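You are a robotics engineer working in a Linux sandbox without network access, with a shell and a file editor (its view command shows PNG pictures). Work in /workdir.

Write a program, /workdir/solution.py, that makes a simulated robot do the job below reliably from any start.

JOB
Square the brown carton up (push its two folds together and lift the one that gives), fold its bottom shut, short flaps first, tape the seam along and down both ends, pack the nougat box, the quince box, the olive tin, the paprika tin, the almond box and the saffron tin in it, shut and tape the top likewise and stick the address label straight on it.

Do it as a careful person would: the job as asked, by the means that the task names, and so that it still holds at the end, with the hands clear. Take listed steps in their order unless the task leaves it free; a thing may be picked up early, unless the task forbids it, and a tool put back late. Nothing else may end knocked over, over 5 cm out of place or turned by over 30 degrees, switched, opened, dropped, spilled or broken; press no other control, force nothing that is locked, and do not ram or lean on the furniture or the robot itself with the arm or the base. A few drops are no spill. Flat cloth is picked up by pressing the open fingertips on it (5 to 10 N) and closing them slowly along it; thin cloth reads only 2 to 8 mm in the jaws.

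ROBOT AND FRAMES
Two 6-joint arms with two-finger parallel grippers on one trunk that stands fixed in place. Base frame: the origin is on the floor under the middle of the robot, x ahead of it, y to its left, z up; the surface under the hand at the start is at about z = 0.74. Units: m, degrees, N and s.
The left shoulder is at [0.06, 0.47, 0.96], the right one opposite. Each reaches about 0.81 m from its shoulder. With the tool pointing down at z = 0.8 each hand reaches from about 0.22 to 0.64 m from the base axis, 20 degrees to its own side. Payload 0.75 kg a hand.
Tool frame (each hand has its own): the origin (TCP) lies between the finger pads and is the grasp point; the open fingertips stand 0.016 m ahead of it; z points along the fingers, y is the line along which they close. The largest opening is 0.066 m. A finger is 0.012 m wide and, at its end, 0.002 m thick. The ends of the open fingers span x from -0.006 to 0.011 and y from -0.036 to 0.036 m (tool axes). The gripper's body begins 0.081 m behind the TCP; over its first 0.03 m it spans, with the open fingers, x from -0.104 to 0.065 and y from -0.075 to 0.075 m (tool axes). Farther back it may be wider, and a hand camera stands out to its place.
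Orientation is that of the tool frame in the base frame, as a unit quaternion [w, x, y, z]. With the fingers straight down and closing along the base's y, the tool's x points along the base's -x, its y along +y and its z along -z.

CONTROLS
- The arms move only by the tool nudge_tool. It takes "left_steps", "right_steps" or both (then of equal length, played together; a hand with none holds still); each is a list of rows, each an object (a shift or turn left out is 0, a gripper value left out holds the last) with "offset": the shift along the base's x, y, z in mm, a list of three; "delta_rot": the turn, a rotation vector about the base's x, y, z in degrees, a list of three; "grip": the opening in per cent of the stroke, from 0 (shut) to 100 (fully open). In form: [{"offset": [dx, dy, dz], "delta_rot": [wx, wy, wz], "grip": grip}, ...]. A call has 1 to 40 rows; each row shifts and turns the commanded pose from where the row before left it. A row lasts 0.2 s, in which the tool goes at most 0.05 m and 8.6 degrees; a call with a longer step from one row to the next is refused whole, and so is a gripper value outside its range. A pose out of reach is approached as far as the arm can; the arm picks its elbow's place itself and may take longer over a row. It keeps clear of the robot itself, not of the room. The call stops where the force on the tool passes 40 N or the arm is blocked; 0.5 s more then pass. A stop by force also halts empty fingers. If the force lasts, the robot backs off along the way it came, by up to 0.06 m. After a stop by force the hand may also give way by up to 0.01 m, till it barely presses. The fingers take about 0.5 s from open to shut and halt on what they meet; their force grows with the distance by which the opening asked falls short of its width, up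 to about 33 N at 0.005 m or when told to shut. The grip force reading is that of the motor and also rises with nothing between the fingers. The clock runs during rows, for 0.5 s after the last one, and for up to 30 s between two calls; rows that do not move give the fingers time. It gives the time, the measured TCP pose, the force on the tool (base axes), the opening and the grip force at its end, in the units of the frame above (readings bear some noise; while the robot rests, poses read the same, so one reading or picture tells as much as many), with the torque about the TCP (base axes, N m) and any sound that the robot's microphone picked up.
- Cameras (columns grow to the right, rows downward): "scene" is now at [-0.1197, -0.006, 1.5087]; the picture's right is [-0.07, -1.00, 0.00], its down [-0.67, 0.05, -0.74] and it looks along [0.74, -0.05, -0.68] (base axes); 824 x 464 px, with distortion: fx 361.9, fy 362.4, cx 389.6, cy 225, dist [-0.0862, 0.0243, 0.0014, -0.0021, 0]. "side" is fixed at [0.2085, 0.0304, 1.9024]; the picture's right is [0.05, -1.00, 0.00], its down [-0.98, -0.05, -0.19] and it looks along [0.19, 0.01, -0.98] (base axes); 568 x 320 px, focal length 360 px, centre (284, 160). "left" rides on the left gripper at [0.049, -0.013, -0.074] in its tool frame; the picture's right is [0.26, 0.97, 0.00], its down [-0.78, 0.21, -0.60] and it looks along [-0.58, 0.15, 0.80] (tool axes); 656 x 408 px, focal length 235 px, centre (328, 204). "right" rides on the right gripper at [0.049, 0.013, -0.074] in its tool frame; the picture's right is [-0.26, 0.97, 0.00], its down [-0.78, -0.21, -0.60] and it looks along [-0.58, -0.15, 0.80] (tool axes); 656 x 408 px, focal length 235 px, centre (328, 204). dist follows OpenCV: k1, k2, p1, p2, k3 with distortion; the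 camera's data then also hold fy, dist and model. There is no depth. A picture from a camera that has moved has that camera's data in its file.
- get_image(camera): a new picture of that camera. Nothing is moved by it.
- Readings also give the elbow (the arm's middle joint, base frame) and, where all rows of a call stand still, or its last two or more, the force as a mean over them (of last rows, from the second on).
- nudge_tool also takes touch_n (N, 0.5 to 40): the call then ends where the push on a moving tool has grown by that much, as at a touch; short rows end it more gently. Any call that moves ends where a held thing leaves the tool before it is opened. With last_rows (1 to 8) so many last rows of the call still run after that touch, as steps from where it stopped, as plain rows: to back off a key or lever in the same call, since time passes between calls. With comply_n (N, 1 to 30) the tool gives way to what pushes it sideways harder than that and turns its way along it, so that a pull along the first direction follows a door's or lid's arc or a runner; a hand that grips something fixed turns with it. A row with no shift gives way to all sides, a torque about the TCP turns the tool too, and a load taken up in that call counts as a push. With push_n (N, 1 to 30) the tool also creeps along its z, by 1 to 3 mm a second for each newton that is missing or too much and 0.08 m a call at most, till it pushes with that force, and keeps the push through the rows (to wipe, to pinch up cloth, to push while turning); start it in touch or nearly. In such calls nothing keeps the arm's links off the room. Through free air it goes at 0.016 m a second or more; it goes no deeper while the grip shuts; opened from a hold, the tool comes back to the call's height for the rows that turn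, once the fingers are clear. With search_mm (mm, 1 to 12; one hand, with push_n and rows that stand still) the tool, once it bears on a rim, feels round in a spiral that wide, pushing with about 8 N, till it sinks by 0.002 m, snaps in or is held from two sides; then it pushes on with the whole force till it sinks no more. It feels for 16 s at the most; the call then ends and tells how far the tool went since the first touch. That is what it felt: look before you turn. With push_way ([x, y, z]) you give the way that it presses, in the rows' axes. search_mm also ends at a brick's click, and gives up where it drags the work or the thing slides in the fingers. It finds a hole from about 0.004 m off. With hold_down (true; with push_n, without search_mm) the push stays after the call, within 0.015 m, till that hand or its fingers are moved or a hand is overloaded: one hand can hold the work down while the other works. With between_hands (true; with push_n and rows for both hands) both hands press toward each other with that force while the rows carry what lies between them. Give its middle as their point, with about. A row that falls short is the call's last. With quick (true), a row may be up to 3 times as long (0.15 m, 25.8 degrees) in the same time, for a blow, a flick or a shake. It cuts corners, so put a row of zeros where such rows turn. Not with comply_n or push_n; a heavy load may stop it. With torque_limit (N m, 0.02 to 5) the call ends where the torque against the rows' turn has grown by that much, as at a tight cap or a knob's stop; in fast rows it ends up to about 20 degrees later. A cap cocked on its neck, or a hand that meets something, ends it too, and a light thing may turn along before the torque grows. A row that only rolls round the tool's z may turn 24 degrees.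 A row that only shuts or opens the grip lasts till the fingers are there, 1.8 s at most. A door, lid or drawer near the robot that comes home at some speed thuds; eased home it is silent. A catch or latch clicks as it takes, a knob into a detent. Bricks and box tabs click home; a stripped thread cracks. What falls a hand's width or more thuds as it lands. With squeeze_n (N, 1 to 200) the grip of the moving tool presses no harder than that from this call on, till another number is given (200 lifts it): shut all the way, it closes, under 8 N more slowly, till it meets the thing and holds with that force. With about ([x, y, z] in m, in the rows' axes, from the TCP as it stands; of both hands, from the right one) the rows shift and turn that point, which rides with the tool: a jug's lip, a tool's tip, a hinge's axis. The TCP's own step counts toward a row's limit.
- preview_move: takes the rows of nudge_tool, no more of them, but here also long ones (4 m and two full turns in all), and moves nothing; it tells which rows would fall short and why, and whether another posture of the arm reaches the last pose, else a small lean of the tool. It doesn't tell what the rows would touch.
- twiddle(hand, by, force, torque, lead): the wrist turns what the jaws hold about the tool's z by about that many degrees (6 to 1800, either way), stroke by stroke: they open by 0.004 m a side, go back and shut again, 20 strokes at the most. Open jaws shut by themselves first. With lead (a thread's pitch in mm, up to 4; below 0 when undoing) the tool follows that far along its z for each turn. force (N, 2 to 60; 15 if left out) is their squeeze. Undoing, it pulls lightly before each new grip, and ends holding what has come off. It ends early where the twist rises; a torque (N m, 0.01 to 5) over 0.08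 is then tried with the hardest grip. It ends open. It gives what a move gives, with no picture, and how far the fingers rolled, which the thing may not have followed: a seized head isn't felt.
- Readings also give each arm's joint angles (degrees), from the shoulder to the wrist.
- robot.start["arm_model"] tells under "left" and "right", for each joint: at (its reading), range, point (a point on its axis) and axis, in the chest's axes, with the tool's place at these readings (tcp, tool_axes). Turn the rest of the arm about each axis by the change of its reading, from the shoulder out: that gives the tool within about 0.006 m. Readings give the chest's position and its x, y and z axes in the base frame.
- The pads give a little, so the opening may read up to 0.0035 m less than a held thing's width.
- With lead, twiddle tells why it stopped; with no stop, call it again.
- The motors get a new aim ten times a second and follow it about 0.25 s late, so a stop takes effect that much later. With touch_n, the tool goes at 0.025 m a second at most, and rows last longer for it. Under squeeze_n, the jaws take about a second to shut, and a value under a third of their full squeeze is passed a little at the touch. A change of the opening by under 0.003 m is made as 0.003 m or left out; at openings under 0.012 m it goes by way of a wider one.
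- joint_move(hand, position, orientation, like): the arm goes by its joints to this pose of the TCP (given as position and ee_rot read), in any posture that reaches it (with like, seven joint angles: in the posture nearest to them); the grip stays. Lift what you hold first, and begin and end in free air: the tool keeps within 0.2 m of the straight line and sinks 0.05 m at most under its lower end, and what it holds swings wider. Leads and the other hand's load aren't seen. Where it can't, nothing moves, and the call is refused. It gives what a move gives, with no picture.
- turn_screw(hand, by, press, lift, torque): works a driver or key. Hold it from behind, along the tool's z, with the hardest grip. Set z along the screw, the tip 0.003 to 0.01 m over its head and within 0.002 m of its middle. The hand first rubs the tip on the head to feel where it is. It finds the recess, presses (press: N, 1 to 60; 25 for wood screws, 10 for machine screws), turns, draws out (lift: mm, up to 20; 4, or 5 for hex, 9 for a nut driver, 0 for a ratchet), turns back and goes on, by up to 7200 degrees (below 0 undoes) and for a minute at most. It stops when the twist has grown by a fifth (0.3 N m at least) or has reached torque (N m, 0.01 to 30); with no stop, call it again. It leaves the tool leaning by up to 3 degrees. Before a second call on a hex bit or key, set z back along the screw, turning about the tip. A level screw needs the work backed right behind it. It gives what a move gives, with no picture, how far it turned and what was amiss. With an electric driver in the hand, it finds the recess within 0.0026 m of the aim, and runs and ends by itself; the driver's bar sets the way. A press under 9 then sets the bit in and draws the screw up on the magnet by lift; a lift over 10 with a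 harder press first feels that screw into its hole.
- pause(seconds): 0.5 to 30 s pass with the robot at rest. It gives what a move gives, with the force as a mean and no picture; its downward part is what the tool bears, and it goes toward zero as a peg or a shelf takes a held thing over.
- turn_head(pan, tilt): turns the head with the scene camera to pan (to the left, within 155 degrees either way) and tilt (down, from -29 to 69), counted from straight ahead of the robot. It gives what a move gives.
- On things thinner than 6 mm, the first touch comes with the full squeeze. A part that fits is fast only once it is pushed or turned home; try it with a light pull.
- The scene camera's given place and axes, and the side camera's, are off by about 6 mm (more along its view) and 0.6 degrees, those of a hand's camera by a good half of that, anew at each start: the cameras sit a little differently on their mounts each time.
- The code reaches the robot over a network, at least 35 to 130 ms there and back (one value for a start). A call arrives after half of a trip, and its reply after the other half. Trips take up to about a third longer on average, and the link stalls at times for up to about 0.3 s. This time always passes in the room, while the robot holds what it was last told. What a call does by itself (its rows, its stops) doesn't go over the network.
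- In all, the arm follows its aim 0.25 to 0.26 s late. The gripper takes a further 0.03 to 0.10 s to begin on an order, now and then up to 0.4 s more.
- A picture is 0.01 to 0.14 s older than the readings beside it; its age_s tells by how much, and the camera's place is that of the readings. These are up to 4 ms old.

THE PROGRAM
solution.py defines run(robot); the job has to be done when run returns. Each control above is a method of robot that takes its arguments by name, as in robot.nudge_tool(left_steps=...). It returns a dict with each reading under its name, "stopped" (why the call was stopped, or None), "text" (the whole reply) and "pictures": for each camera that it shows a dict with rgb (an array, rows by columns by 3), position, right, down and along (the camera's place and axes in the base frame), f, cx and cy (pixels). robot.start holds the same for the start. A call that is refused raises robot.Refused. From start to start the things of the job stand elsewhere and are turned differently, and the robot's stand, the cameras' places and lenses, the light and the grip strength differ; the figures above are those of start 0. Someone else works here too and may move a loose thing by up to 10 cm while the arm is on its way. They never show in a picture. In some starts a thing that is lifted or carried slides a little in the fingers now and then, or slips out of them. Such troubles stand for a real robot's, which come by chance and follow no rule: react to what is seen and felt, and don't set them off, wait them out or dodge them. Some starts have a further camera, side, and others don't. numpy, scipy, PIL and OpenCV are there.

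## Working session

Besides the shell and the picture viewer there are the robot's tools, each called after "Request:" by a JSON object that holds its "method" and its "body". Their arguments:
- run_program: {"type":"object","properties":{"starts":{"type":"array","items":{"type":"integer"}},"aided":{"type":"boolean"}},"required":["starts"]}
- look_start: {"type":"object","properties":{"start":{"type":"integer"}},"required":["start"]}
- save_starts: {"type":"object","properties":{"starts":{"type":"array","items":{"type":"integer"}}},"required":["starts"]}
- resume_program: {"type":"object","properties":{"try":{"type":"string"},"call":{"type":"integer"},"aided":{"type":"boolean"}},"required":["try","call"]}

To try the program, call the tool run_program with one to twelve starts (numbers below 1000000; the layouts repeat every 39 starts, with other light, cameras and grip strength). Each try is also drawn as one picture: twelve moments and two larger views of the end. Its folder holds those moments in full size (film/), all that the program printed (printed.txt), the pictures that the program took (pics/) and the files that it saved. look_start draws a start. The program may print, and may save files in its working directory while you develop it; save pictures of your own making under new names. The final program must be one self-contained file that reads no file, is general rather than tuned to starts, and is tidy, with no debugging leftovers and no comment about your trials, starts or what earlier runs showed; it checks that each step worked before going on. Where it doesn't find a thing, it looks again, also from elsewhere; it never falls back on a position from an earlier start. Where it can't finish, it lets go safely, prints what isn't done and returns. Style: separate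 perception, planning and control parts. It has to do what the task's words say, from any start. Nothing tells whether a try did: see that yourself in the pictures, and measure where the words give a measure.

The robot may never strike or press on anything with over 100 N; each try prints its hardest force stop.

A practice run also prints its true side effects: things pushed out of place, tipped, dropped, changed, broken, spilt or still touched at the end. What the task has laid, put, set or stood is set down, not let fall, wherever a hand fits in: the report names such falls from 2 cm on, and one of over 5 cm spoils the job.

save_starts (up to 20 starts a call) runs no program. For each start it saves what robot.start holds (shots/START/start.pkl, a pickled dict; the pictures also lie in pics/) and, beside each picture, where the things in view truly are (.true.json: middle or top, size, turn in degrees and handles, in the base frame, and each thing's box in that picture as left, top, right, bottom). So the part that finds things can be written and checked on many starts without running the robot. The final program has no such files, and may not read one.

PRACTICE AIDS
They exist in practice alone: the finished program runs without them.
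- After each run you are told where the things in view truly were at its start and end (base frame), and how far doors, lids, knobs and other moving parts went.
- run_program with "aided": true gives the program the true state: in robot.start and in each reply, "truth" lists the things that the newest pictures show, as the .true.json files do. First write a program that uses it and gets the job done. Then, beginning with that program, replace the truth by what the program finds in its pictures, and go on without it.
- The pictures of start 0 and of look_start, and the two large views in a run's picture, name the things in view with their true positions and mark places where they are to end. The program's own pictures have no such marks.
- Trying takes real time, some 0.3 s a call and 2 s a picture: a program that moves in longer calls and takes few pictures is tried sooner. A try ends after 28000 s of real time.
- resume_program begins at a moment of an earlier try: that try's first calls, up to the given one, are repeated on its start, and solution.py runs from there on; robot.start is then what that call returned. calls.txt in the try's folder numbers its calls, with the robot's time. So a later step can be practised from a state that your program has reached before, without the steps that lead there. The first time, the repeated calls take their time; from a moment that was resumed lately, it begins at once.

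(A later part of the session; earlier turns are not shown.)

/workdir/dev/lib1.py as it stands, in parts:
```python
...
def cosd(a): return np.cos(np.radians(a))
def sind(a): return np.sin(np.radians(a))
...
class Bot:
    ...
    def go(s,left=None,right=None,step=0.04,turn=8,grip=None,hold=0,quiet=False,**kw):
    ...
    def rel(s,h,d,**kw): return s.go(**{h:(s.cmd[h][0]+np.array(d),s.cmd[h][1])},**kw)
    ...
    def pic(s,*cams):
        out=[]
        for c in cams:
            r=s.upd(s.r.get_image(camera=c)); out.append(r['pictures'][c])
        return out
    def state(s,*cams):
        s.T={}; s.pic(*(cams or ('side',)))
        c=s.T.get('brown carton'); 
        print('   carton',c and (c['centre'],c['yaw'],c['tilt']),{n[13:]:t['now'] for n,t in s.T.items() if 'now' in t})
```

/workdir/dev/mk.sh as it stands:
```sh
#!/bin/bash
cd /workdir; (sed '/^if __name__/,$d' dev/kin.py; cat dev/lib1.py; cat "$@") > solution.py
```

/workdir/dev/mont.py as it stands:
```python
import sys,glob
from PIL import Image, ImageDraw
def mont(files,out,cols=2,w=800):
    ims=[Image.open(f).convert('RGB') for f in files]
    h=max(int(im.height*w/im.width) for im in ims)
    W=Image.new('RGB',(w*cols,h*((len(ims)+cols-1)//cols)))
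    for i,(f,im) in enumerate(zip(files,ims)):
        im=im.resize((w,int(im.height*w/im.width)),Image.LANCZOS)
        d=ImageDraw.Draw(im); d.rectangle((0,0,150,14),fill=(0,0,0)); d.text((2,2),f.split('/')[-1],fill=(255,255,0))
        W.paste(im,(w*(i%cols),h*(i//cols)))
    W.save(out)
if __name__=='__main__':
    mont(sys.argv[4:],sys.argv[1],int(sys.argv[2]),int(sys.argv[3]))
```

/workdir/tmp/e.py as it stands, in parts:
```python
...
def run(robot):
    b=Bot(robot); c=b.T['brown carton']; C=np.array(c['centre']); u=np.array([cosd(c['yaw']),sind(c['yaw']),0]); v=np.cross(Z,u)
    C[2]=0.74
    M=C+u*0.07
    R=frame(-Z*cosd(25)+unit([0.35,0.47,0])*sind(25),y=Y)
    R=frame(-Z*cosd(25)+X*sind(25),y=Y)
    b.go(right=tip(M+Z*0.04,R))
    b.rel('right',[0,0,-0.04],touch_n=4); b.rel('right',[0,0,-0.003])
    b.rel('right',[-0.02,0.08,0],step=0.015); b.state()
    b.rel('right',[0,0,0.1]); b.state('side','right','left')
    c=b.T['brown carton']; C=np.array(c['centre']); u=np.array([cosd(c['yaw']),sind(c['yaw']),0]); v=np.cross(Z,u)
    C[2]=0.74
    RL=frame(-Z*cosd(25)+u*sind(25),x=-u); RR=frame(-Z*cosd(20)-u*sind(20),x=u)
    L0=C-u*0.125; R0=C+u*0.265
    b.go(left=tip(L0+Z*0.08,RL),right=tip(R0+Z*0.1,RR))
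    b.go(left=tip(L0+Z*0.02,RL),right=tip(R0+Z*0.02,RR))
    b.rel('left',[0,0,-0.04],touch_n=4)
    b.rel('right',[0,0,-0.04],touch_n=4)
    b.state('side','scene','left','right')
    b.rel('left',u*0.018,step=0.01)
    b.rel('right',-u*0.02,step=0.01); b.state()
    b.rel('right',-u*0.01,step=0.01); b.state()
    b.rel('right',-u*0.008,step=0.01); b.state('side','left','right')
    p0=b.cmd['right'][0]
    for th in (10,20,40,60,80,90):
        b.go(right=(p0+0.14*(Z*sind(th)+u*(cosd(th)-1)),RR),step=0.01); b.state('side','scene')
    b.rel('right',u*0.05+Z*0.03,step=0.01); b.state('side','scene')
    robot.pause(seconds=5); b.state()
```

Request:
{"method": "run_program", "body": {"starts": [17], "aided": true}}

```text
start 17: the program ran to its end; ended at 38 s after 49 calls; force stops 0; side effects: none; picture: runs/006_start17/film.png
truly, at the start (base frame, m): brown carton middle [0.406, 0.068, 0.742], turned -90.0 degrees; nougat box middle [0.415, 0.449, 0.762], turned 79.0 degrees; brown carton inside top [0.363, 0.068, 0.813], turned -90.0 degrees; quince box middle [0.484, 0.383, 0.767], turned 79.0 degrees; olive tin middle [0.503, 0.485, 0.765], turned 79.0 degrees; paprika tin middle [0.56, 0.358, 0.77], turned 79.0 degrees; almond box middle [0.582, 0.469, 0.768], turned 79.0 degrees; saffron tin middle [0.634, 0.401, 0.762], turned 79.0 degrees; address label middle [0.437, -0.415, 0.815], turned -90.0 degrees; brown carton back bottom flap middle [0.322, -0.072, 0.751], turned to 0.0 degrees (shut 90.0, open 0.0); brown carton front bottom flap middle [0.322, 0.068, 0.742], turned to 0.0 degrees (shut 90.0, open 0.0); brown carton left bottom flap middle [0.326, 0.103, 0.748], turned to 0.0 degrees (shut 90.0, open 0.0); brown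 carton back wall middle [0.405, -0.072, 0.751], turned to 178.0 degrees (shut 90.0, open 0.0); brown carton left wall middle [0.406, 0.103, 0.748], turned to 2.0 degrees (shut 90.0, open 0.0); goods board middle [0.513, 0.43, 0.745], turned 79.0 degrees; brown carton back top flap middle [0.489, -0.072, 0.751], turned to 0.0 degrees (shut 90.0, open 0.0)
truly, at the end (base frame, m): brown carton middle [0.405, 0.085, 0.742], turned -91.0 degrees; nougat box middle [0.415, 0.449, 0.762], turned 79.0 degrees; brown carton inside top [0.363, 0.086, 0.813], turned -91.0 degrees; quince box middle [0.484, 0.383, 0.767], turned 79.0 degrees; olive tin middle [0.503, 0.485, 0.765], turned 79.0 degrees; paprika tin middle [0.56, 0.358, 0.77], turned 79.0 degrees; almond box middle [0.582, 0.469, 0.768], turned 79.0 degrees; saffron tin middle [0.634, 0.401, 0.762], turned 79.0 degrees; address label middle [0.437, -0.415, 0.815], turned -90.0 degrees; brown carton left wall middle [0.405, 0.12, 0.748], turned to 2.0 degrees (shut 90.0, open 0.0); brown carton left bottom flap middle [0.325, 0.121, 0.748], turned to 0.0 degrees (shut 90.0, open 0.0); brown carton left top flap middle [0.485, 0.119, 0.748], turned to 0.0 degrees (shut 90.0, open 0.0); brown carton front bottom flap middle [0.321, 0.086, 0.742], turned to 0.0 degrees (shut 90.0, open 0.0); brown carton front top flap middle [0.489, 0.084, 0.742], turned to 0.0 degrees (shut 90.0, open 0.0); brown carton back wall middle [0.403, -0.055, 0.751], turned to 178.0 degrees (shut 90.0, open 0.0); brown carton back top flap middle [0.487, -0.056, 0.751], turned to 0.0 degrees (shut 90.0, open 0.0)
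truly, parts that move: brown carton back bottom flap turns from 90 (shut) to 0 (open) degrees: 0 at the start, 0 to 0 on the way, 0 at the end; brown carton front bottom flap turns from 90 (shut) to 0 (open) degrees: 0 at the start, 0 to 0 on the way, 0 at the end; brown carton left bottom flap turns from 90 (shut) to 0 (open) degrees: 0 at the start, 0 to 0 on the way, 0 at the end; brown carton back wall turns from 90 (shut) to 0 (open) degrees: 178 at the start, 178 to 178 on the way, 178 at the end; brown carton left wall turns from 90 (shut) to 0 (open) degrees: 2 at the start, 2 to 2 on the way, 2 at the end; brown carton back top flap turns from 90 (shut) to 0 (open) degrees: 0 at the start, 0 to 0 on the way, 0 at the end; brown carton front top flap turns from 90 (shut) to 0 (open) degrees: 0 at the start, 0 to 0 on the way, 0 at the end; brown carton left top flap turns from 90 (shut) to 0 (open) degrees: 0 at the start, 0 to 0 on the way, 0 at the end
right at [ 0.4012 -0.1444  0.7993] err [-1.2 -6.5 -7.7] [-0.9  1.  -0.5] F [-0.1, -0.1, -2.4] M [0.02, -0.05, 0.05] w 0.066  
   carton ([0.405, 0.085, 0.742], -91.0, 0) {'right wall': 2.0, 'left wall': 2.0, 'back wall': 178.0, 'right top flap': -0.0, 'left bottom flap': 0.0, 'left top flap': 0.0, 'right bottom flap': -0.0}
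t22.9 right at [ 0.4014 -0.1374  0.8219] err [-1.1 -5.8 -8.7] [-0.9  1.  -0.2] F [-0.1, -0.3, -1.3] M [0.01, -0.06, 0.04] w 0.066  
   carton ([0.405, 0.085, 0.742], -91.0, 0) {'left wall': 2.0, 'right wall': 2.0, 'back wall': 178.0, 'left bottom flap': 0.0, 'left top flap': 0.0, 'right top flap': -0.0, 'right bottom flap': -0.0}
t24.7 right at [ 0.4037 -0.1127  0.8628] err [ 0.8 -5.4 -9.9] [-1.1  1.  -0.2] F [0.6, -0.6, -1.7] M [0.03, 0.0, 0.02] w 0.066  
   carton ([0.405, 0.085, 0.742], -91.0, 0) {'left wall': 2.0, 'left bottom flap': 0.0, 'left top flap': 0.0, 'right wall': 2.0, 'back wall': 178.0, 'front bottom flap': 0.0, 'right top flap': -0.0}
t26.5 right at [ 0.406  -0.0736  0.9063] err [ 2.4 -3.6  2.4] [-0.3  0.1 -0.2] F [-2.8, -2.9, 0.4] M [0.02, -0.02, 0.0] w 0.066  
   carton ([0.405, 0.085, 0.742], -91.0, 0) {'left wall': 2.0, 'left bottom flap': 0.0, 'left top flap': 0.0, 'front bottom flap': 0.0, 'front top flap': 0.0, 'back wall': 178.0, 'right wall': 2.0}
t28.3 right at [ 0.4082 -0.028   0.9208] err [ 3.8 -3.7  0.2] [-0.4 -0.  -0.2] F [-3.4, -4.0, -0.2] M [0.06, 0.0, 0.0] w 0.066  
   carton ([0.405, 0.085, 0.742], -91.0, 0) {'left wall': 2.0, 'left bottom flap': 0.0, 'left top flap': 0.0, 'front bottom flap': 0.0, 'front top flap': 0.0, 'back wall': 178.0, 'right wall': 2.0}
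t29.6 right at [ 0.4075 -0.0037  0.9216] err [ 2.7 -3.7 -1.1] [-0.6  0.  -0.1] F [-3.5, -4.6, -0.5] M [0.03, -0.05, 0.04] w 0.066  
   carton ([0.405, 0.085, 0.742], -91.0, 0) {'left wall': 2.0, 'left bottom flap': 0.0, 'left top flap': 0.0, 'front bottom flap': 0.0, 'front top flap': 0.0, 'back wall': 178.0, 'back top flap': 0.0}
t31.6 right at [ 0.4076 -0.0482  0.944 ] err [ 3.7  1.8 -8.7] [-1.   0.5 -0.3] F [3.5, 4.3, 0.0] M [0.03, -0.02, -0.04] w 0.066  
   carton ([0.405, 0.085, 0.742], -91.0, 0) {'left wall': 2.0, 'left bottom flap': 0.0, 'left top flap': 0.0, 'front bottom flap': 0.0, 'front top flap': 0.0, 'back wall': 178.0, 'right wall': 2.0}
   carton ([0.405, 0.085, 0.742], -91.0, 0) {'left wall': 2.0, 'left bottom flap': 0.0, 'left top flap': 0.0, 'front bottom flap': 0.0, 'front top flap': 0.0, 'back wall': 178.0, 'right wall': 2.0}
```

```bash
cd /workdir; head -16 runs/006_start17/printed.txt | cut -c1-220
```

```text
t1.8 right at [ 0.3971 -0.0021  0.8006] err [-2.1 -0.1  6.1] [0.5 0.4 0.7] F [-0.2, 0.0, 1.2] M [-0.01, 0.02, 0.01] w 0.066  
t4.0 right at [ 0.3976 -0.0037  0.7727] err [-1.6 -1.7 18.2] [0.2 0.  0.6] F [-0.3, 0.0, 0.9] M [0.02, -0.01, -0.03] w 0.0658 stopped in row 1 (right hand): the force on the tool changed 
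t4.8 right at [ 0.3976 -0.0036  0.7725] err [0.  0.1 2.8] [-0.  -0.   0.1] F [1.2, 3.7, 4.2] M [-0.16, 0.06, -0.04] w 0.066  
t6.5 right at [0.383  0.0699 0.773 ] err [ 5.4 -6.4  3.3] [-0.3 -0.2 -0.8] F [-1.8, -7.5, 2.8] M [-0.04, -0.03, 0.0] w 0.066  
   carton ([0.405, 0.085, 0.742], -91.0, 0) {'left wall': 2.0, 'front bottom flap': 0.0, 'left bottom flap': 0.0, 'front top flap': 0.0, 'left top flap': 0.0, 'back wall': 178.0, 'back bottom flap': 0.0}
t8.0 right at [0.379  0.0718 0.8554] err [  1.4  -4.5 -14.3] [-1.8  0.7 -0.5] F [-0.4, -1.1, -1.7] M [0.05, -0.04, 0.02] w 0.066  
   carton ([0.405, 0.085, 0.742], -91.0, 0) {'left wall': 2.0, 'front bottom flap': 0.0, 'left bottom flap': 0.0, 'front top flap': 0.0, 'left top flap': 0.0, 'back wall': 178.0, 'back bottom flap': 0.0}
t11.5 left at [0.4048 0.2212 0.8339] err [-2.5  4.5 -0.6] [-0.6  1.6  0.4] F [-2.9, 1.7, 1.2] M [-0.02, 0.04, 0.05] w 0.066  
t11.5 right at [ 0.3985 -0.1836  0.8568] err [-1.8  1.8  1.8] [-0.4  2.5 -0.1] F [2.0, 2.6, -1.4] M [0.03, 0.0, -0.02] w 0.066  
t12.6 left at [0.4087 0.2182 0.7784] err [1.4 1.5 3.9] [-0.8  0.8  0.2] F [0.7, -1.0, 0.6] M [0.01, 0.07, -0.01] w 0.066  
t12.6 right at [ 0.3999 -0.182   0.7903] err [-0.4  3.4 15.3] [0.5 1.3 0.1] F [-0.6, 1.8, 3.8] M [-0.06, -0.14, 0.01] w 0.0658  
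t14.4 left at [0.4082 0.2185 0.7597] err [ 0.9  1.8 25.2] [-1.1  0.7 -0.2] F [-1.2, 1.7, 4.5] M [0.02, -0.21, 0.04] w 0.0658 stopped in row 1 (left hand): the force on the tool changed  
t15.9 right at [ 0.4017 -0.178   0.7827] err [ 1.4  7.4 47.7] [1.  0.2 0.5] F [1.2, 1.1, -0.4] M [-0.02, -0.13, 0.06] w 0.066 stopped in row 1 (right hand): the force on the tool changed 
   carton ([0.405, 0.085, 0.742], -91.0, 0) {'left wall': 2.0, 'left bottom flap': 0.0, 'left top flap': 0.0, 'back wall': 178.0, 'back top flap': 0.0, 'back bottom flap': 0.0, 'right wall': 2.0, 'right top flap': -0.0, 
t17.3 left at [0.4058 0.2032 0.7616] err [-2.1  2.7  1.9] [0.1 0.1 0.1] F [-1.6, 1.6, 0.4] M [-0.03, 0.01, 0.0] w 0.066  
t18.2 right at [ 0.4017 -0.1613  0.7879] err [-0.3 -3.3  5.2] [ 0.1 -0.2 -0.1] F [-2.2, -1.9, 0.1] M [-0.02, -0.03, 0.01] w 0.066  
```

```bash
cd /workdir; python3 - <<'E'
s=open('tmp/e.py').read()
s=s.replace("""b.rel('right',[0,0,-0.003])
    b.rel('right',[-0.02,0.08,0],step=0.015); b.state()""","""b.rel('right',[0,0,-0.012])
    b.rel('right',[0,0.03,0],step=0.01); b.state()
    b.rel('right',[0,0.03,0],step=0.01); b.state()
    b.rel('right',[0,0,-0.01])
    b.rel('right',[0,0.03,0],step=0.01); b.state()
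    b.rel('right',[-0.03,0.0,0],step=0.01); b.state()""")
open('tmp/e.py','w').write(s)
E
dev/mk.sh tmp/e.py
```

```text
(no output)
```

Request:
{"method": "run_program", "body": {"starts": [17], "aided": true}}

```text
start 17: the program ran to its end; ended at 42 s after 56 calls; force stops 0; side effects: parcel left is still touched; picture: runs/007_start17/film.png
truly, at the start (base frame, m): brown carton middle [0.406, 0.068, 0.742], turned -90.0 degrees; nougat box middle [0.415, 0.449, 0.762], turned 79.0 degrees; brown carton inside top [0.363, 0.068, 0.813], turned -90.0 degrees; quince box middle [0.484, 0.383, 0.767], turned 79.0 degrees; olive tin middle [0.503, 0.485, 0.765], turned 79.0 degrees; paprika tin middle [0.56, 0.358, 0.77], turned 79.0 degrees; almond box middle [0.582, 0.469, 0.768], turned 79.0 degrees; saffron tin middle [0.634, 0.401, 0.762], turned 79.0 degrees; address label middle [0.437, -0.415, 0.815], turned -90.0 degrees; brown carton back bottom flap middle [0.322, -0.072, 0.751], turned to 0.0 degrees (shut 90.0, open 0.0); brown carton front bottom flap middle [0.322, 0.068, 0.742], turned to 0.0 degrees (shut 90.0, open 0.0); brown carton left bottom flap middle [0.326, 0.103, 0.748], turned to 0.0 degrees (shut 90.0, open 0.0); brown carton back wall middle [0.405, -0.072, 0.751], turned to 178.0 degrees (shut 90.0, open 0.0); brown carton left wall middle [0.406, 0.103, 0.748], turned to 2.0 degrees (shut 90.0, open 0.0); goods board middle [0.513, 0.43, 0.745], turned 79.0 degrees; brown carton back top flap middle [0.489, -0.072, 0.751], turned to 0.0 degrees (shut 90.0, open 0.0)
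truly, at the end (base frame, m): brown carton middle [0.393, 0.139, 0.742], turned -91.0 degrees; nougat box middle [0.415, 0.449, 0.762], turned 79.0 degrees; brown carton inside top [0.35, 0.14, 0.813], turned -91.0 degrees; quince box middle [0.484, 0.383, 0.767], turned 79.0 degrees; olive tin middle [0.503, 0.485, 0.765], turned 79.0 degrees; paprika tin middle [0.56, 0.358, 0.77], turned 79.0 degrees; almond box middle [0.582, 0.469, 0.768], turned 79.0 degrees; saffron tin middle [0.634, 0.401, 0.762], turned 79.0 degrees; address label middle [0.437, -0.415, 0.815], turned -90.0 degrees; brown carton left wall middle [0.393, 0.174, 0.748], turned to 2.0 degrees (shut 90.0, open 0.0); brown carton left bottom flap middle [0.313, 0.176, 0.748], turned to 0.0 degrees (shut 90.0, open 0.0); brown carton left top flap middle [0.473, 0.172, 0.748], turned to 0.0 degrees (shut 90.0, open 0.0); brown carton front bottom flap middle [0.309, 0.14, 0.742], turned to 0.0 degrees (shut 90.0, open 0.0); brown carton front top flap middle [0.476, 0.137, 0.742], turned to 0.0 degrees (shut 90.0, open 0.0); brown carton back wall middle [0.39, -0.001, 0.751], turned to 178.0 degrees (shut 90.0, open 0.0); brown carton back top flap middle [0.474, -0.003, 0.751], turned to 0.0 degrees (shut 90.0, open 0.0)
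truly, parts that move: brown carton back bottom flap turns from 90 (shut) to 0 (open) degrees: 0 at the start, 0 to 0 on the way, 0 at the end; brown carton front bottom flap turns from 90 (shut) to 0 (open) degrees: 0 at the start, 0 to 0 on the way, 0 at the end; brown carton left bottom flap turns from 90 (shut) to 0 (open) degrees: 0 at the start, 0 to 0 on the way, 0 at the end; brown carton back wall turns from 90 (shut) to 0 (open) degrees: 178 at the start, 178 to 178 on the way, 178 at the end; brown carton left wall turns from 90 (shut) to 0 (open) degrees: 2 at the start, 2 to 2 on the way, 2 at the end; brown carton back top flap turns from 90 (shut) to 0 (open) degrees: 0 at the start, 0 to 0 on the way, 0 at the end; brown carton front top flap turns from 90 (shut) to 0 (open) degrees: 0 at the start, 0 to 0 on the way, 0 at the end; brown carton left top flap turns from 90 (shut) to 0 (open) degrees: 0 at the start, 0 to 0 on the way, 0 at the end
 [ 0.3862 -0.11    0.7703] err [ -3.   -4.3 -11.1] [-1.   1.1 -0.2] F [1.8, 1.1, -2.9] M [0.0, 0.0, 0.03] w 0.066  
   carton ([0.393, 0.139, 0.742], -91.0, 0) {'left wall': 2.0, 'right wall': 2.0, 'left bottom flap': 0.0, 'back wall': 178.0, 'left top flap': 0.0, 'right bottom flap': 0.0, 'front bottom flap': 0.0}
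t27.3 right at [ 0.3856 -0.1051  0.7923] err [ -3.7  -5.7 -12.7] [-0.9  1.2 -0.3] F [-0.2, -0.9, -2.0] M [0.07, -0.05, 0.03] w 0.066  
   carton ([0.393, 0.139, 0.742], -91.0, 0) {'left wall': 2.0, 'right wall': 2.0, 'left bottom flap': 0.0, 'left top flap': 0.0, 'back wall': 178.0, 'right bottom flap': 0.0, 'front bottom flap': 0.0}
t29.1 right at [ 0.3874 -0.0797  0.8333] err [ -2.3  -4.6 -13.8] [-1.2  1.2 -0.4] F [0.1, 0.3, -1.9] M [0.05, -0.01, 0.02] w 0.066  
   carton ([0.393, 0.139, 0.742], -91.0, 0) {'left wall': 2.0, 'right wall': 2.0, 'left bottom flap': 0.0, 'left top flap': 0.0, 'back wall': 178.0, 'right bottom flap': 0.0, 'front bottom flap': 0.0}
t30.9 right at [ 0.3908 -0.0407  0.8773] err [ 0.4 -2.9 -1. ] [-0.3  0.2 -0.4] F [-1.5, -2.6, -0.3] M [0.01, -0.01, -0.01] w 0.066  
   carton ([0.393, 0.139, 0.742], -91.0, 0) {'left wall': 2.0, 'left bottom flap': 0.0, 'left top flap': 0.0, 'right wall': 2.0, 'back wall': 178.0, 'front bottom flap': 0.0, 'front top flap': 0.0}
t32.7 right at [0.3907 0.0064 0.8928] err [-0.5 -1.5 -2.2] [-0.4  0.2 -0.2] F [-3.8, -3.4, 0.3] M [0.01, -0.03, 0.05] w 0.066  
   carton ([0.393, 0.139, 0.742], -91.0, 0) {'left wall': 2.0, 'left bottom flap': 0.0, 'left top flap': 0.0, 'front bottom flap': 0.0, 'back wall': 178.0, 'front top flap': 0.0, 'right wall': 2.0}
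t34.1 right at [0.3929 0.0297 0.8941] err [ 1.3 -2.5 -3. ] [-0.4  0.2 -0.2] F [-3.3, -5.5, -0.2] M [0.04, -0.04, 0.02] w 0.066  
   carton ([0.393, 0.139, 0.742], -91.0, 0) {'left wall': 2.0, 'left bottom flap': 0.0, 'left top flap': 0.0, 'front bottom flap': 0.0, 'front top flap': 0.0, 'back wall': 178.0, 'right wall': 2.0}
t36.1 right at [ 0.391  -0.0152  0.9154] err [  0.3   2.6 -11.7] [-1.1  0.7 -0.4] F [3.8, 4.0, 0.3] M [-0.01, 0.04, -0.01] w 0.066  
   carton ([0.393, 0.139, 0.742], -91.0, 0) {'left wall': 2.0, 'left bottom flap': 0.0, 'left top flap': 0.0, 'front bottom flap': 0.0, 'front top flap': 0.0, 'back wall': 178.0, 'right wall': 2.0}
   carton ([0.393, 0.139, 0.742], -91.0, 0) {'left wall': 2.0, 'left bottom flap': 0.0, 'left top flap': 0.0, 'front bottom flap': 0.0, 'front top flap': 0.0, 'back wall': 178.0, 'right wall': 2.0}
```

```bash
cd /workdir; cat $(ls -d runs/* | tail -1)/printed.txt | cut -c1-170 | head -32
```

```text
t1.8 right at [ 0.3969 -0.0019  0.8003] err [-2.3  0.1  5.8] [0.4 0.3 0.7] F [-0.3, 0.2, 1.2] M [-0.02, 0.01, 0.01] w 0.066  
t4.0 right at [ 0.3976 -0.0023  0.7727] err [-1.6 -0.3 18.2] [ 0.4 -0.1  0.7] F [0.1, 0.4, 2.5] M [-0.1, 0.0, -0.03] w 0.066 stopped in row 1 (right hand): the force on t
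t4.8 right at [ 0.3981 -0.0015  0.7727] err [ 0.5  0.8 12. ] [ 0.1 -0.2  0.1] F [-4.6, -5.8, 8.7] M [-0.36, 0.12, -0.08] w 0.066  
t6.0 right at [0.4064 0.0252 0.7731] err [ 8.8 -2.5 12.4] [ 0.6 -0.8 -0.6] F [-3.7, -7.2, 9.3] M [-0.28, 0.04, -0.05] w 0.066  
   carton ([0.415, 0.096, 0.744], -90.0, 1) {'back wall': 178.0, 'back bottom flap': 0.0, 'back top flap': 0.0, 'front bottom flap': 0.0, 'left wall': 2.0, 'front top fla
t7.3 right at [0.4074 0.0548 0.7733] err [ 9.8 -2.9 12.6] [ 0.5 -0.8 -0.7] F [-2.7, -7.6, 8.4] M [-0.29, 0.01, -0.05] w 0.066  
   carton ([0.415, 0.126, 0.742], -90.0, 0) {'back wall': 178.0, 'back bottom flap': 0.0, 'back top flap': 0.0, 'front bottom flap': 0.0, 'left wall': 2.0, 'front top fla
t8.2 right at [0.4081 0.0567 0.7731] err [10.5 -1.  22.4] [ 0.7 -1.2 -0.4] F [-5.1, -9.8, 15.5] M [-0.65, 0.19, -0.15] w 0.066  
!! ik right [0.3976 0.0877 0.7507] None
t9.2 right at [0.4118 0.0687 0.7735] err [ 14.2 -19.   22.8] [ 0.9 -1.7 -0.8] F [-3.9, -9.7, 15.3] M [-0.57, 0.02, -0.04] w 0.066  
   carton ([0.419, 0.141, 0.744], -89.0, 1) {'back wall': 178.0, 'back bottom flap': 0.0, 'back top flap': 0.0, 'front bottom flap': 0.0, 'left wall': 2.0, 'front top fla
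!! ik right [0.3676 0.0877 0.7507] [ 68.1213  72.9873  28.3487 -24.4505  69.8985  74.2726]
t10.5 right at [0.3973 0.0668 0.7741] err [ 29.7 -20.9  23.4] [ 1.5 -2.5 -0.9] F [7.2, 4.0, 10.5] M [-0.34, 0.0, 0.21] w 0.0658  
   carton ([0.406, 0.138, 0.745], -90.0, 2) {'back wall': 178.0, 'back bottom flap': 0.0, 'back top flap': 0.0, 'front bottom flap': 0.0, 'left wall': 2.0, 'front top fla
t11.8 right at [0.3661 0.0694 0.8334] err [ -1.5 -18.3 -17.3] [-1.4  0.6 -0.1] F [0.9, 0.7, -1.5] M [0.03, -0.04, 0.0] w 0.066  
   carton ([0.392, 0.137, 0.742], -91.0, 0) {'back wall': 178.0, 'back bottom flap': 0.0, 'front bottom flap': 0.0, 'left wall': 2.0, 'back top flap': 0.0, 'left bottom f
t15.1 left at [0.3883 0.2703 0.8345] err [-6.   1.6 -0. ] [-0.6  1.7  0. ] F [-2.1, 0.7, 0.2] M [0.0, 0.0, 0.02] w 0.066  
t15.1 right at [ 0.3866 -0.1469  0.8559] err [ -0.7 -13.5   0.9] [-0.2  2.6 -0.3] F [3.0, 1.9, -1.1] M [-0.03, -0.03, 0.0] w 0.066  
t16.1 left at [0.394  0.2693 0.7802] err [-0.3  0.6  5.7] [-0.7  0.7 -0.2] F [0.7, -0.5, 0.9] M [0.02, 0.04, 0.01] w 0.066  
t16.1 right at [ 0.3866 -0.1462  0.7883] err [ -0.7 -12.8  13.3] [0.4 1.9 0.2] F [0.4, 0.3, 1.4] M [0.0, 0.03, -0.04] w 0.066  
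t17.9 left at [0.3934 0.2695 0.7603] err [-0.9  0.8 25.8] [-0.7  0.8 -0.2] F [0.0, -0.5, 2.5] M [-0.04, -0.2, -0.1] w 0.066 stopped in row 1 (left hand): the force on the
t20.3 right at [ 0.3885 -0.1458  0.7571] err [  1.2 -12.4  22.1] [0.6 1.5 0.4] F [0.6, 1.2, 1.0] M [0.06, -0.13, 0.08] w 0.066 stopped in row 1 (right hand): the force on
   carton ([0.392, 0.137, 0.742], -91.0, 0) {'left wall': 2.0, 'left bottom flap': 0.0, 'left top flap': 0.0, 'back wall': 178.0, 'front bottom flap': 0.0, 'front top fla
t21.7 left at [0.3908 0.2537 0.7612] err [-2.3  2.2  0.9] [ 0.2 -0.1 -0.2] F [-2.1, 0.9, 0.0] M [0.01, 0.02, -0.06] w 0.066  
t22.7 right at [ 0.388  -0.1284  0.7581] err [-0.8 -2.6  1. ] [ 0.1  0.3 -0.3] F [-3.1, -2.2, 1.2] M [0.04, -0.05, 0.04] w 0.066  
   carton ([0.392, 0.137, 0.742], -91.0, 0) {'left wall': 2.0, 'right wall': 2.0, 'left bottom flap': 0.0, 'left top flap': 0.0, 'right top flap': 0.0, 'right bottom flap
t23.6 right at [ 0.3886 -0.1183  0.7587] err [-0.4 -2.5  1.6] [ 0.1  0.1 -0.3] F [-1.9, -2.5, 1.7] M [0.0, -0.03, 0.03] w 0.066  
   carton ([0.392, 0.137, 0.742], -91.0, 0) {'left wall': 2.0, 'right wall': 2.0, 'left bottom flap': 0.0, 'right top flap': 0.0, 'left top flap': 0.0, 'back wall': 178.0
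t24.5 right at [ 0.3891 -0.1118  0.7587] err [-0.1 -4.   1.6] [-0.1  0.3 -0.3] F [-1.4, -3.3, 0.8] M [0.01, -0.05, 0.03] w 0.066  
   carton ([0.393, 0.139, 0.742], -91.0, 0) {'left wall': 2.0, 'right wall': 2.0, 'right top flap': 0.0, 'left bottom flap': 0.0, 'back wall': 178.0, 'left top flap': 0.0
t25.9 right at [ 0.3862 -0.11    0.7703] err [ -3.   -4.3 -11.1] [-1.   1.1 -0.2] F [1.8, 1.1, -2.9] M [0.0, 0.0, 0.03] w 0.066  
   carton ([0.393, 0.139, 0.742], -91.0, 0) {'left wall': 2.0, 'right wall': 2.0, 'left bottom flap': 0.0, 'back wall': 178.0, 'left top flap': 0.0, 'right bottom flap': 
```

```bash
cd /workdir; sed -n 14,32p runs/007_start17/calls.txt; cat > tmp/e.py <<'E'
def run(robot):
    b=Bot(robot); b.state(); c=b.T['brown carton']; C=np.array(c['centre']); u=np.array([cosd(c['yaw']),sind(c['yaw']),0]); v=np.cross(Z,u)
    RR=b.cmd['right'][1]
    b.rel('left',u*0.018,step=0.01)
    b.rel('right',-u*0.06,touch_n=6); b.state('side','left','right')
    b.rel('right',-u*0.012,step=0.01); b.state('side','left','right')
    p0=b.cmd['right'][0]
    for th in (5,10,20,40,60,80,90):
        b.go(right=(p0+0.14*(Z*sind(th)+u*(cosd(th)-1)),RR),step=0.01); b.state('side','scene')
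    b.rel('right',u*0.05+Z*0.03,step=0.01); b.state('side','scene')
    robot.pause(seconds=5); b.state()
E
dev/mk.sh tmp/e.py
```

```text
14 11.9 s get_image
15 12.0 s get_image
16 12.1 s get_image
17 15.1 s nudge_tool
18 16.1 s nudge_tool
19 17.9 s nudge_tool
20 20.3 s nudge_tool
21 20.4 s get_image
22 20.5 s get_image
23 20.6 s get_image
24 20.7 s get_image
25 21.7 s nudge_tool
26 22.7 s nudge_tool
27 22.8 s get_image
28 23.6 s nudge_tool
29 23.7 s get_image
30 24.5 s nudge_tool
31 24.5 s get_image
32 24.6 s get_image
```

Request:
{"method": "resume_program", "body": {"try": "007_start17", "call": 20, "aided": true}}

```text
start 17: the program ran to its end; ended at 44 s after 36 calls; force stops 0; side effects: parcel left is still touched; picture: runs/008_start17/film.png
truly, at the start (base frame, m): brown carton middle [0.406, 0.068, 0.742], turned -90.0 degrees; nougat box middle [0.415, 0.449, 0.762], turned 79.0 degrees; brown carton inside top [0.363, 0.068, 0.813], turned -90.0 degrees; quince box middle [0.484, 0.383, 0.767], turned 79.0 degrees; olive tin middle [0.503, 0.485, 0.765], turned 79.0 degrees; paprika tin middle [0.56, 0.358, 0.77], turned 79.0 degrees; almond box middle [0.582, 0.469, 0.768], turned 79.0 degrees; saffron tin middle [0.634, 0.401, 0.762], turned 79.0 degrees; address label middle [0.437, -0.415, 0.815], turned -90.0 degrees; brown carton back bottom flap middle [0.322, -0.072, 0.751], turned to 0.0 degrees (shut 90.0, open 0.0); brown carton front bottom flap middle [0.322, 0.068, 0.742], turned to 0.0 degrees (shut 90.0, open 0.0); brown carton left bottom flap middle [0.326, 0.103, 0.748], turned to 0.0 degrees (shut 90.0, open 0.0); brown carton back wall middle [0.405, -0.072, 0.751], turned to 178.0 degrees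 (shut 90.0, open 0.0); brown carton left wall middle [0.406, 0.103, 0.748], turned to 2.0 degrees (shut 90.0, open 0.0); goods board middle [0.513, 0.43, 0.745], turned 79.0 degrees; brown carton back top flap middle [0.489, -0.072, 0.751], turned to 0.0 degrees (shut 90.0, open 0.0)
truly, at the end (base frame, m): brown carton middle [0.393, 0.142, 0.742], turned -90.0 degrees; nougat box middle [0.415, 0.449, 0.762], turned 79.0 degrees; brown carton inside top [0.351, 0.142, 0.813], turned -90.0 degrees; quince box middle [0.484, 0.383, 0.767], turned 79.0 degrees; olive tin middle [0.503, 0.485, 0.765], turned 79.0 degrees; paprika tin middle [0.56, 0.358, 0.77], turned 79.0 degrees; almond box middle [0.582, 0.469, 0.768], turned 79.0 degrees; saffron tin middle [0.634, 0.401, 0.762], turned 79.0 degrees; address label middle [0.437, -0.415, 0.815], turned -90.0 degrees; brown carton left wall middle [0.393, 0.177, 0.748], turned to 2.0 degrees (shut 90.0, open 0.0); brown carton left bottom flap middle [0.313, 0.177, 0.748], turned to 0.0 degrees (shut 90.0, open 0.0); brown carton left top flap middle [0.473, 0.176, 0.748], turned to 0.0 degrees (shut 90.0, open 0.0); brown carton front bottom flap middle [0.309, 0.142, 0.742], turned to 0.0 degrees (shut 90.0, open 0.0); brown carton front top flap middle [0.476, 0.141, 0.742], turned to 0.0 degrees (shut 90.0, open 0.0); brown carton back wall middle [0.392, 0.002, 0.751], turned to 178.0 degrees (shut 90.0, open 0.0); brown carton back top flap middle [0.475, 0.001, 0.751], turned to 0.0 degrees (shut 90.0, open 0.0)
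truly, parts that move: brown carton back bottom flap turns from 90 (shut) to 0 (open) degrees: 0 at the start, 0 to 0 on the way, 0 at the end; brown carton front bottom flap turns from 90 (shut) to 0 (open) degrees: 0 at the start, 0 to 0 on the way, 0 at the end; brown carton left bottom flap turns from 90 (shut) to 0 (open) degrees: 0 at the start, 0 to 0 on the way, 0 at the end; brown carton back wall turns from 90 (shut) to 0 (open) degrees: 178 at the start, 178 to 178 on the way, 178 at the end; brown carton left wall turns from 90 (shut) to 0 (open) degrees: 2 at the start, 2 to 2 on the way, 2 at the end; brown carton back top flap turns from 90 (shut) to 0 (open) degrees: 0 at the start, 0 to 0 on the way, 0 at the end; brown carton front top flap turns from 90 (shut) to 0 (open) degrees: 0 at the start, 0 to 0 on the way, 0 at the end; brown carton left top flap turns from 90 (shut) to 0 (open) degrees: 0 at the start, 0 to 0 on the way, 0 at the end
7 right at [ 0.389  -0.1035  0.7713] err [ -2.8  -6.1 -10.1] [-0.7  0.9  0.2] F [-0.8, 0.1, -1.6] M [0.04, -0.06, 0.0] w 0.066  
   carton ([0.393, 0.142, 0.742], -90.0, 0) {'left wall': 2.0, 'right wall': 2.0, 'left bottom flap': 0.0, 'back wall': 178.0, 'left top flap': 0.0, 'right bottom flap': 0.0, 'back top flap': 0.0}
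t29.1 right at [ 0.3887 -0.0973  0.7943] err [ -3.3  -6.2 -10.7] [-0.9  0.9  0. ] F [0.4, -0.1, -2.3] M [0.05, -0.03, 0.04] w 0.066  
   carton ([0.393, 0.142, 0.742], -90.0, 0) {'left wall': 2.0, 'right wall': 2.0, 'left bottom flap': 0.0, 'back wall': 178.0, 'left top flap': 0.0, 'right bottom flap': 0.0, 'back top flap': 0.0}
t30.9 right at [ 0.3906 -0.0725  0.834 ] err [ -1.8  -5.7 -13.1] [-1.1  1.   0.2] F [-0.3, -0.9, -1.8] M [0.08, -0.03, 0.05] w 0.066  
   carton ([0.393, 0.142, 0.742], -90.0, 0) {'left wall': 2.0, 'right wall': 2.0, 'left bottom flap': 0.0, 'left top flap': 0.0, 'back wall': 178.0, 'right bottom flap': 0.0, 'front bottom flap': 0.0}
t32.7 right at [ 0.3937 -0.0327  0.8778] err [ 0.7 -3.2 -0.5] [-0.2 -0.   0.2] F [-3.3, -2.5, -1.1] M [0.04, -0.02, 0.01] w 0.066  
   carton ([0.393, 0.142, 0.742], -90.0, 0) {'left wall': 2.0, 'left bottom flap': 0.0, 'left top flap': 0.0, 'back wall': 178.0, 'right wall': 2.0, 'front bottom flap': 0.0, 'front top flap': 0.0}
t34.5 right at [0.3943 0.0141 0.8937] err [ 0.5 -2.1 -1.3] [-0.3 -0.   0.2] F [-3.5, -3.9, -0.1] M [0.03, 0.0, 0.04] w 0.066  
   carton ([0.393, 0.142, 0.742], -90.0, 0) {'left wall': 2.0, 'left bottom flap': 0.0, 'left top flap': 0.0, 'front bottom flap': 0.0, 'front top flap': 0.0, 'back wall': 178.0, 'right wall': 2.0}
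t35.9 right at [0.3958 0.0377 0.8957] err [ 1.5 -2.8 -1.4] [-0.3 -0.   0.2] F [-3.1, -4.2, 0.3] M [0.04, -0.02, 0.0] w 0.066  
   carton ([0.393, 0.142, 0.742], -90.0, 0) {'left wall': 2.0, 'left bottom flap': 0.0, 'left top flap': 0.0, 'front bottom flap': 0.0, 'front top flap': 0.0, 'back wall': 178.0, 'right wall': 2.0}
t37.8 right at [ 0.3945 -0.0083  0.9157] err [  1.1   1.2 -11.4] [-1.1  0.6  0.1] F [4.4, 4.5, 0.0] M [0.0, 0.02, -0.01] w 0.066  
   carton ([0.393, 0.142, 0.742], -90.0, 0) {'left wall': 2.0, 'left bottom flap': 0.0, 'left top flap': 0.0, 'front bottom flap': 0.0, 'front top flap': 0.0, 'back wall': 178.0, 'right wall': 2.0}
   carton ([0.393, 0.142, 0.742], -90.0, 0) {'left wall': 2.0, 'left bottom flap': 0.0, 'left top flap': 0.0, 'front bottom flap': 0.0, 'front top flap': 0.0, 'back wall': 178.0, 'right wall': 2.0}
```

```bash
cd /workdir; cat $(ls -d runs/* | tail -1)/printed.txt | cut -c1-170 | head -32; ls $(ls -d runs/* | tail -1)/pics | grep png | tr '\n' ' '
```

```text
   carton ([0.392, 0.137, 0.742], -91.0, 0) {'left wall': 2.0, 'left bottom flap': 0.0, 'left top flap': 0.0, 'back wall': 178.0, 'front bottom flap': 0.0, 'front top fla
t21.4 left at [0.3908 0.2543 0.7609] err [-2.2  3.   0.8] [ 0.2 -0.  -0.2] F [-2.4, 1.4, 1.2] M [-0.02, 0.02, -0.06] w 0.066  
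t24.0 right at [ 0.3916 -0.1115  0.7571] err [  2.2 -25.7  -0.1] [-0.1  0.2 -0.8] F [1.0, 0.6, 3.3] M [-0.07, -0.07, -0.02] w 0.0658 stopped in row 2 (right hand): the fo
   carton ([0.393, 0.14, 0.742], -91.0, 0) {'left wall': 2.0, 'left bottom flap': 0.0, 'back wall': 178.0, 'left top flap': 0.0, 'back top flap': 0.0, 'front bottom flap'
t25.3 right at [ 0.3947 -0.1092  0.7581] err [ 2.9 -9.7  1. ] [-0.4 -0.2 -0.1] F [-2.0, -5.1, 0.9] M [-0.02, -0.03, 0.13] w 0.066  
   carton ([0.393, 0.142, 0.742], -91.0, 0) {'left wall': 2.0, 'right wall': 2.0, 'left bottom flap': 0.0, 'left top flap': 0.0, 'back wall': 178.0, 'right bottom flap': 
t26.5 right at [ 0.3898 -0.1091  0.7587] err [ -2.  -10.1 -10.6] [-1.1  1.1 -0.2] F [-0.1, -2.4, -2.8] M [-0.02, -0.01, 0.01] w 0.066  
   carton ([0.393, 0.142, 0.742], -91.0, 0) {'left wall': 2.0, 'right wall': 2.0, 'left bottom flap': 0.0, 'back wall': 178.0, 'left top flap': 0.0, 'right bottom flap': 
t27.7 right at [ 0.389  -0.1035  0.7713] err [ -2.8  -6.1 -10.1] [-0.7  0.9  0.2] F [-0.8, 0.1, -1.6] M [0.04, -0.06, 0.0] w 0.066  
   carton ([0.393, 0.142, 0.742], -90.0, 0) {'left wall': 2.0, 'right wall': 2.0, 'left bottom flap': 0.0, 'back wall': 178.0, 'left top flap': 0.0, 'right bottom flap': 
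t29.1 right at [ 0.3887 -0.0973  0.7943] err [ -3.3  -6.2 -10.7] [-0.9  0.9  0. ] F [0.4, -0.1, -2.3] M [0.05, -0.03, 0.04] w 0.066  
   carton ([0.393, 0.142, 0.742], -90.0, 0) {'left wall': 2.0, 'right wall': 2.0, 'left bottom flap': 0.0, 'back wall': 178.0, 'left top flap': 0.0, 'right bottom flap': 
t30.9 right at [ 0.3906 -0.0725  0.834 ] err [ -1.8  -5.7 -13.1] [-1.1  1.   0.2] F [-0.3, -0.9, -1.8] M [0.08, -0.03, 0.05] w 0.066  
   carton ([0.393, 0.142, 0.742], -90.0, 0) {'left wall': 2.0, 'right wall': 2.0, 'left bottom flap': 0.0, 'left top flap': 0.0, 'back wall': 178.0, 'right bottom flap': 
t32.7 right at [ 0.3937 -0.0327  0.8778] err [ 0.7 -3.2 -0.5] [-0.2 -0.   0.2] F [-3.3, -2.5, -1.1] M [0.04, -0.02, 0.01] w 0.066  
   carton ([0.393, 0.142, 0.742], -90.0, 0) {'left wall': 2.0, 'left bottom flap': 0.0, 'left top flap': 0.0, 'back wall': 178.0, 'right wall': 2.0, 'front bottom flap': 
t34.5 right at [0.3943 0.0141 0.8937] err [ 0.5 -2.1 -1.3] [-0.3 -0.   0.2] F [-3.5, -3.9, -0.1] M [0.03, 0.0, 0.04] w 0.066  
   carton ([0.393, 0.142, 0.742], -90.0, 0) {'left wall': 2.0, 'left bottom flap': 0.0, 'left top flap': 0.0, 'front bottom flap': 0.0, 'front top flap': 0.0, 'back wall'
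t35.9 right at [0.3958 0.0377 0.8957] err [ 1.5 -2.8 -1.4] [-0.3 -0.   0.2] F [-3.1, -4.2, 0.3] M [0.04, -0.02, 0.0] w 0.066  
   carton ([0.393, 0.142, 0.742], -90.0, 0) {'left wall': 2.0, 'left bottom flap': 0.0, 'left top flap': 0.0, 'front bottom flap': 0.0, 'front top flap': 0.0, 'back wall'
t37.8 right at [ 0.3945 -0.0083  0.9157] err [  1.1   1.2 -11.4] [-1.1  0.6  0.1] F [4.4, 4.5, 0.0] M [0.0, 0.02, -0.01] w 0.066  
   carton ([0.393, 0.142, 0.742], -90.0, 0) {'left wall': 2.0, 'left bottom flap': 0.0, 'left top flap': 0.0, 'front bottom flap': 0.0, 'front top flap': 0.0, 'back wall'
   carton ([0.393, 0.142, 0.742], -90.0, 0) {'left wall': 2.0, 'left bottom flap': 0.0, 'left top flap': 0.0, 'front bottom flap': 0.0, 'front top flap': 0.0, 'back wall'
025_side.png 029_side.png 030_left.png 031_right.png 033_side.png 034_left.png 035_right.png 037_side.png 038_scene.png 040_side.png 041_scene.png 043_side.png 044_scene.png 046_side.png 047_scene.png 049_side.png 050_scene.png 052_side.png 053_scene.png 055_side.png 056_scene.png 058_side.png 059_scene.png 062_side.png 
```

```bash
cd /workdir; python3 dev/mont.py tmp/a.png 2 700 runs/008_start17/pics/{034_left,035_right}.png
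```

```text
(no output)
```

View /workdir/tmp/a.png

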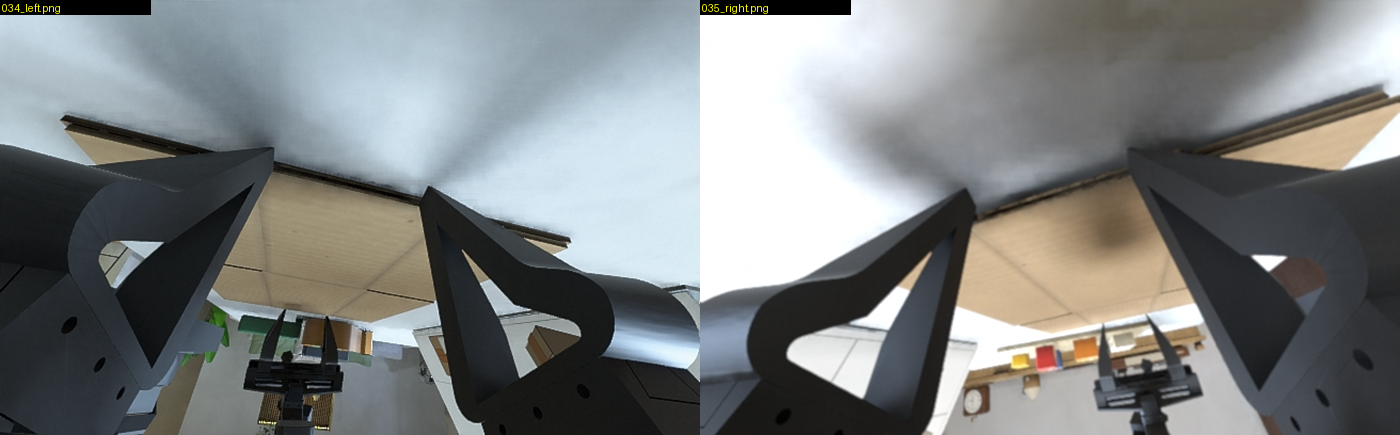

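```bash
cd /workdir; cat > tmp/e.py <<'E'
def run(robot):
    b=Bot(robot); b.state(); c=b.T['brown carton']; C=np.array(c['centre']); u=np.array([cosd(c['yaw']),sind(c['yaw']),0]); v=np.cross(Z,u)
    RR=b.cmd['right'][1]
    b.rel('left',u*0.018,step=0.01)
    b.rel('right',-u*0.06,touch_n=6)
    for i in range(3):
        b.go(left=(b.cmd['left'][0]+u*0.008,None),right=(b.cmd['right'][0]-u*0.008,None),hold=2); b.state('side')
    b.pic('left','right')
    p0=b.cmd['right'][0]
    for th in (3,6,10,20,40,60,80,90):
        b.go(right=(p0+0.14*(Z*sind(th)+u*(cosd(th)-1)),RR),step=0.01); b.state('side','scene')
    b.rel('right',u*0.05+Z*0.03,step=0.01); b.state('side','scene')
    robot.pause(seconds=5); b.state()
E
dev/mk.sh tmp/e.py
cat > dev/p.sh <<'E'
#!/bin/bash
cd /workdir; d=$(ls -d runs/* | tail -1); echo $d; cut -c1-${1:-190} $d/printed.txt | head -${2:-80}; ls $d/pics | grep png | tr '\n' ' '
E
chmod +x dev/p.sh
python3 - <<'E'
s=open('/workdir/dev/lib1.py').read()
s=s.replace("{n[13:]:t['now'] for n,t in s.T.items() if 'now' in t})","' '.join(sorted(''.join(w[0] for w in n[13:].split())+':%d'%t['now'] for n,t in s.T.items() if 'now' in t)))")
open('/workdir/dev/lib1.py','w').write(s)
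E
dev/mk.sh tmp/e.py
```

```text
(no output)
```

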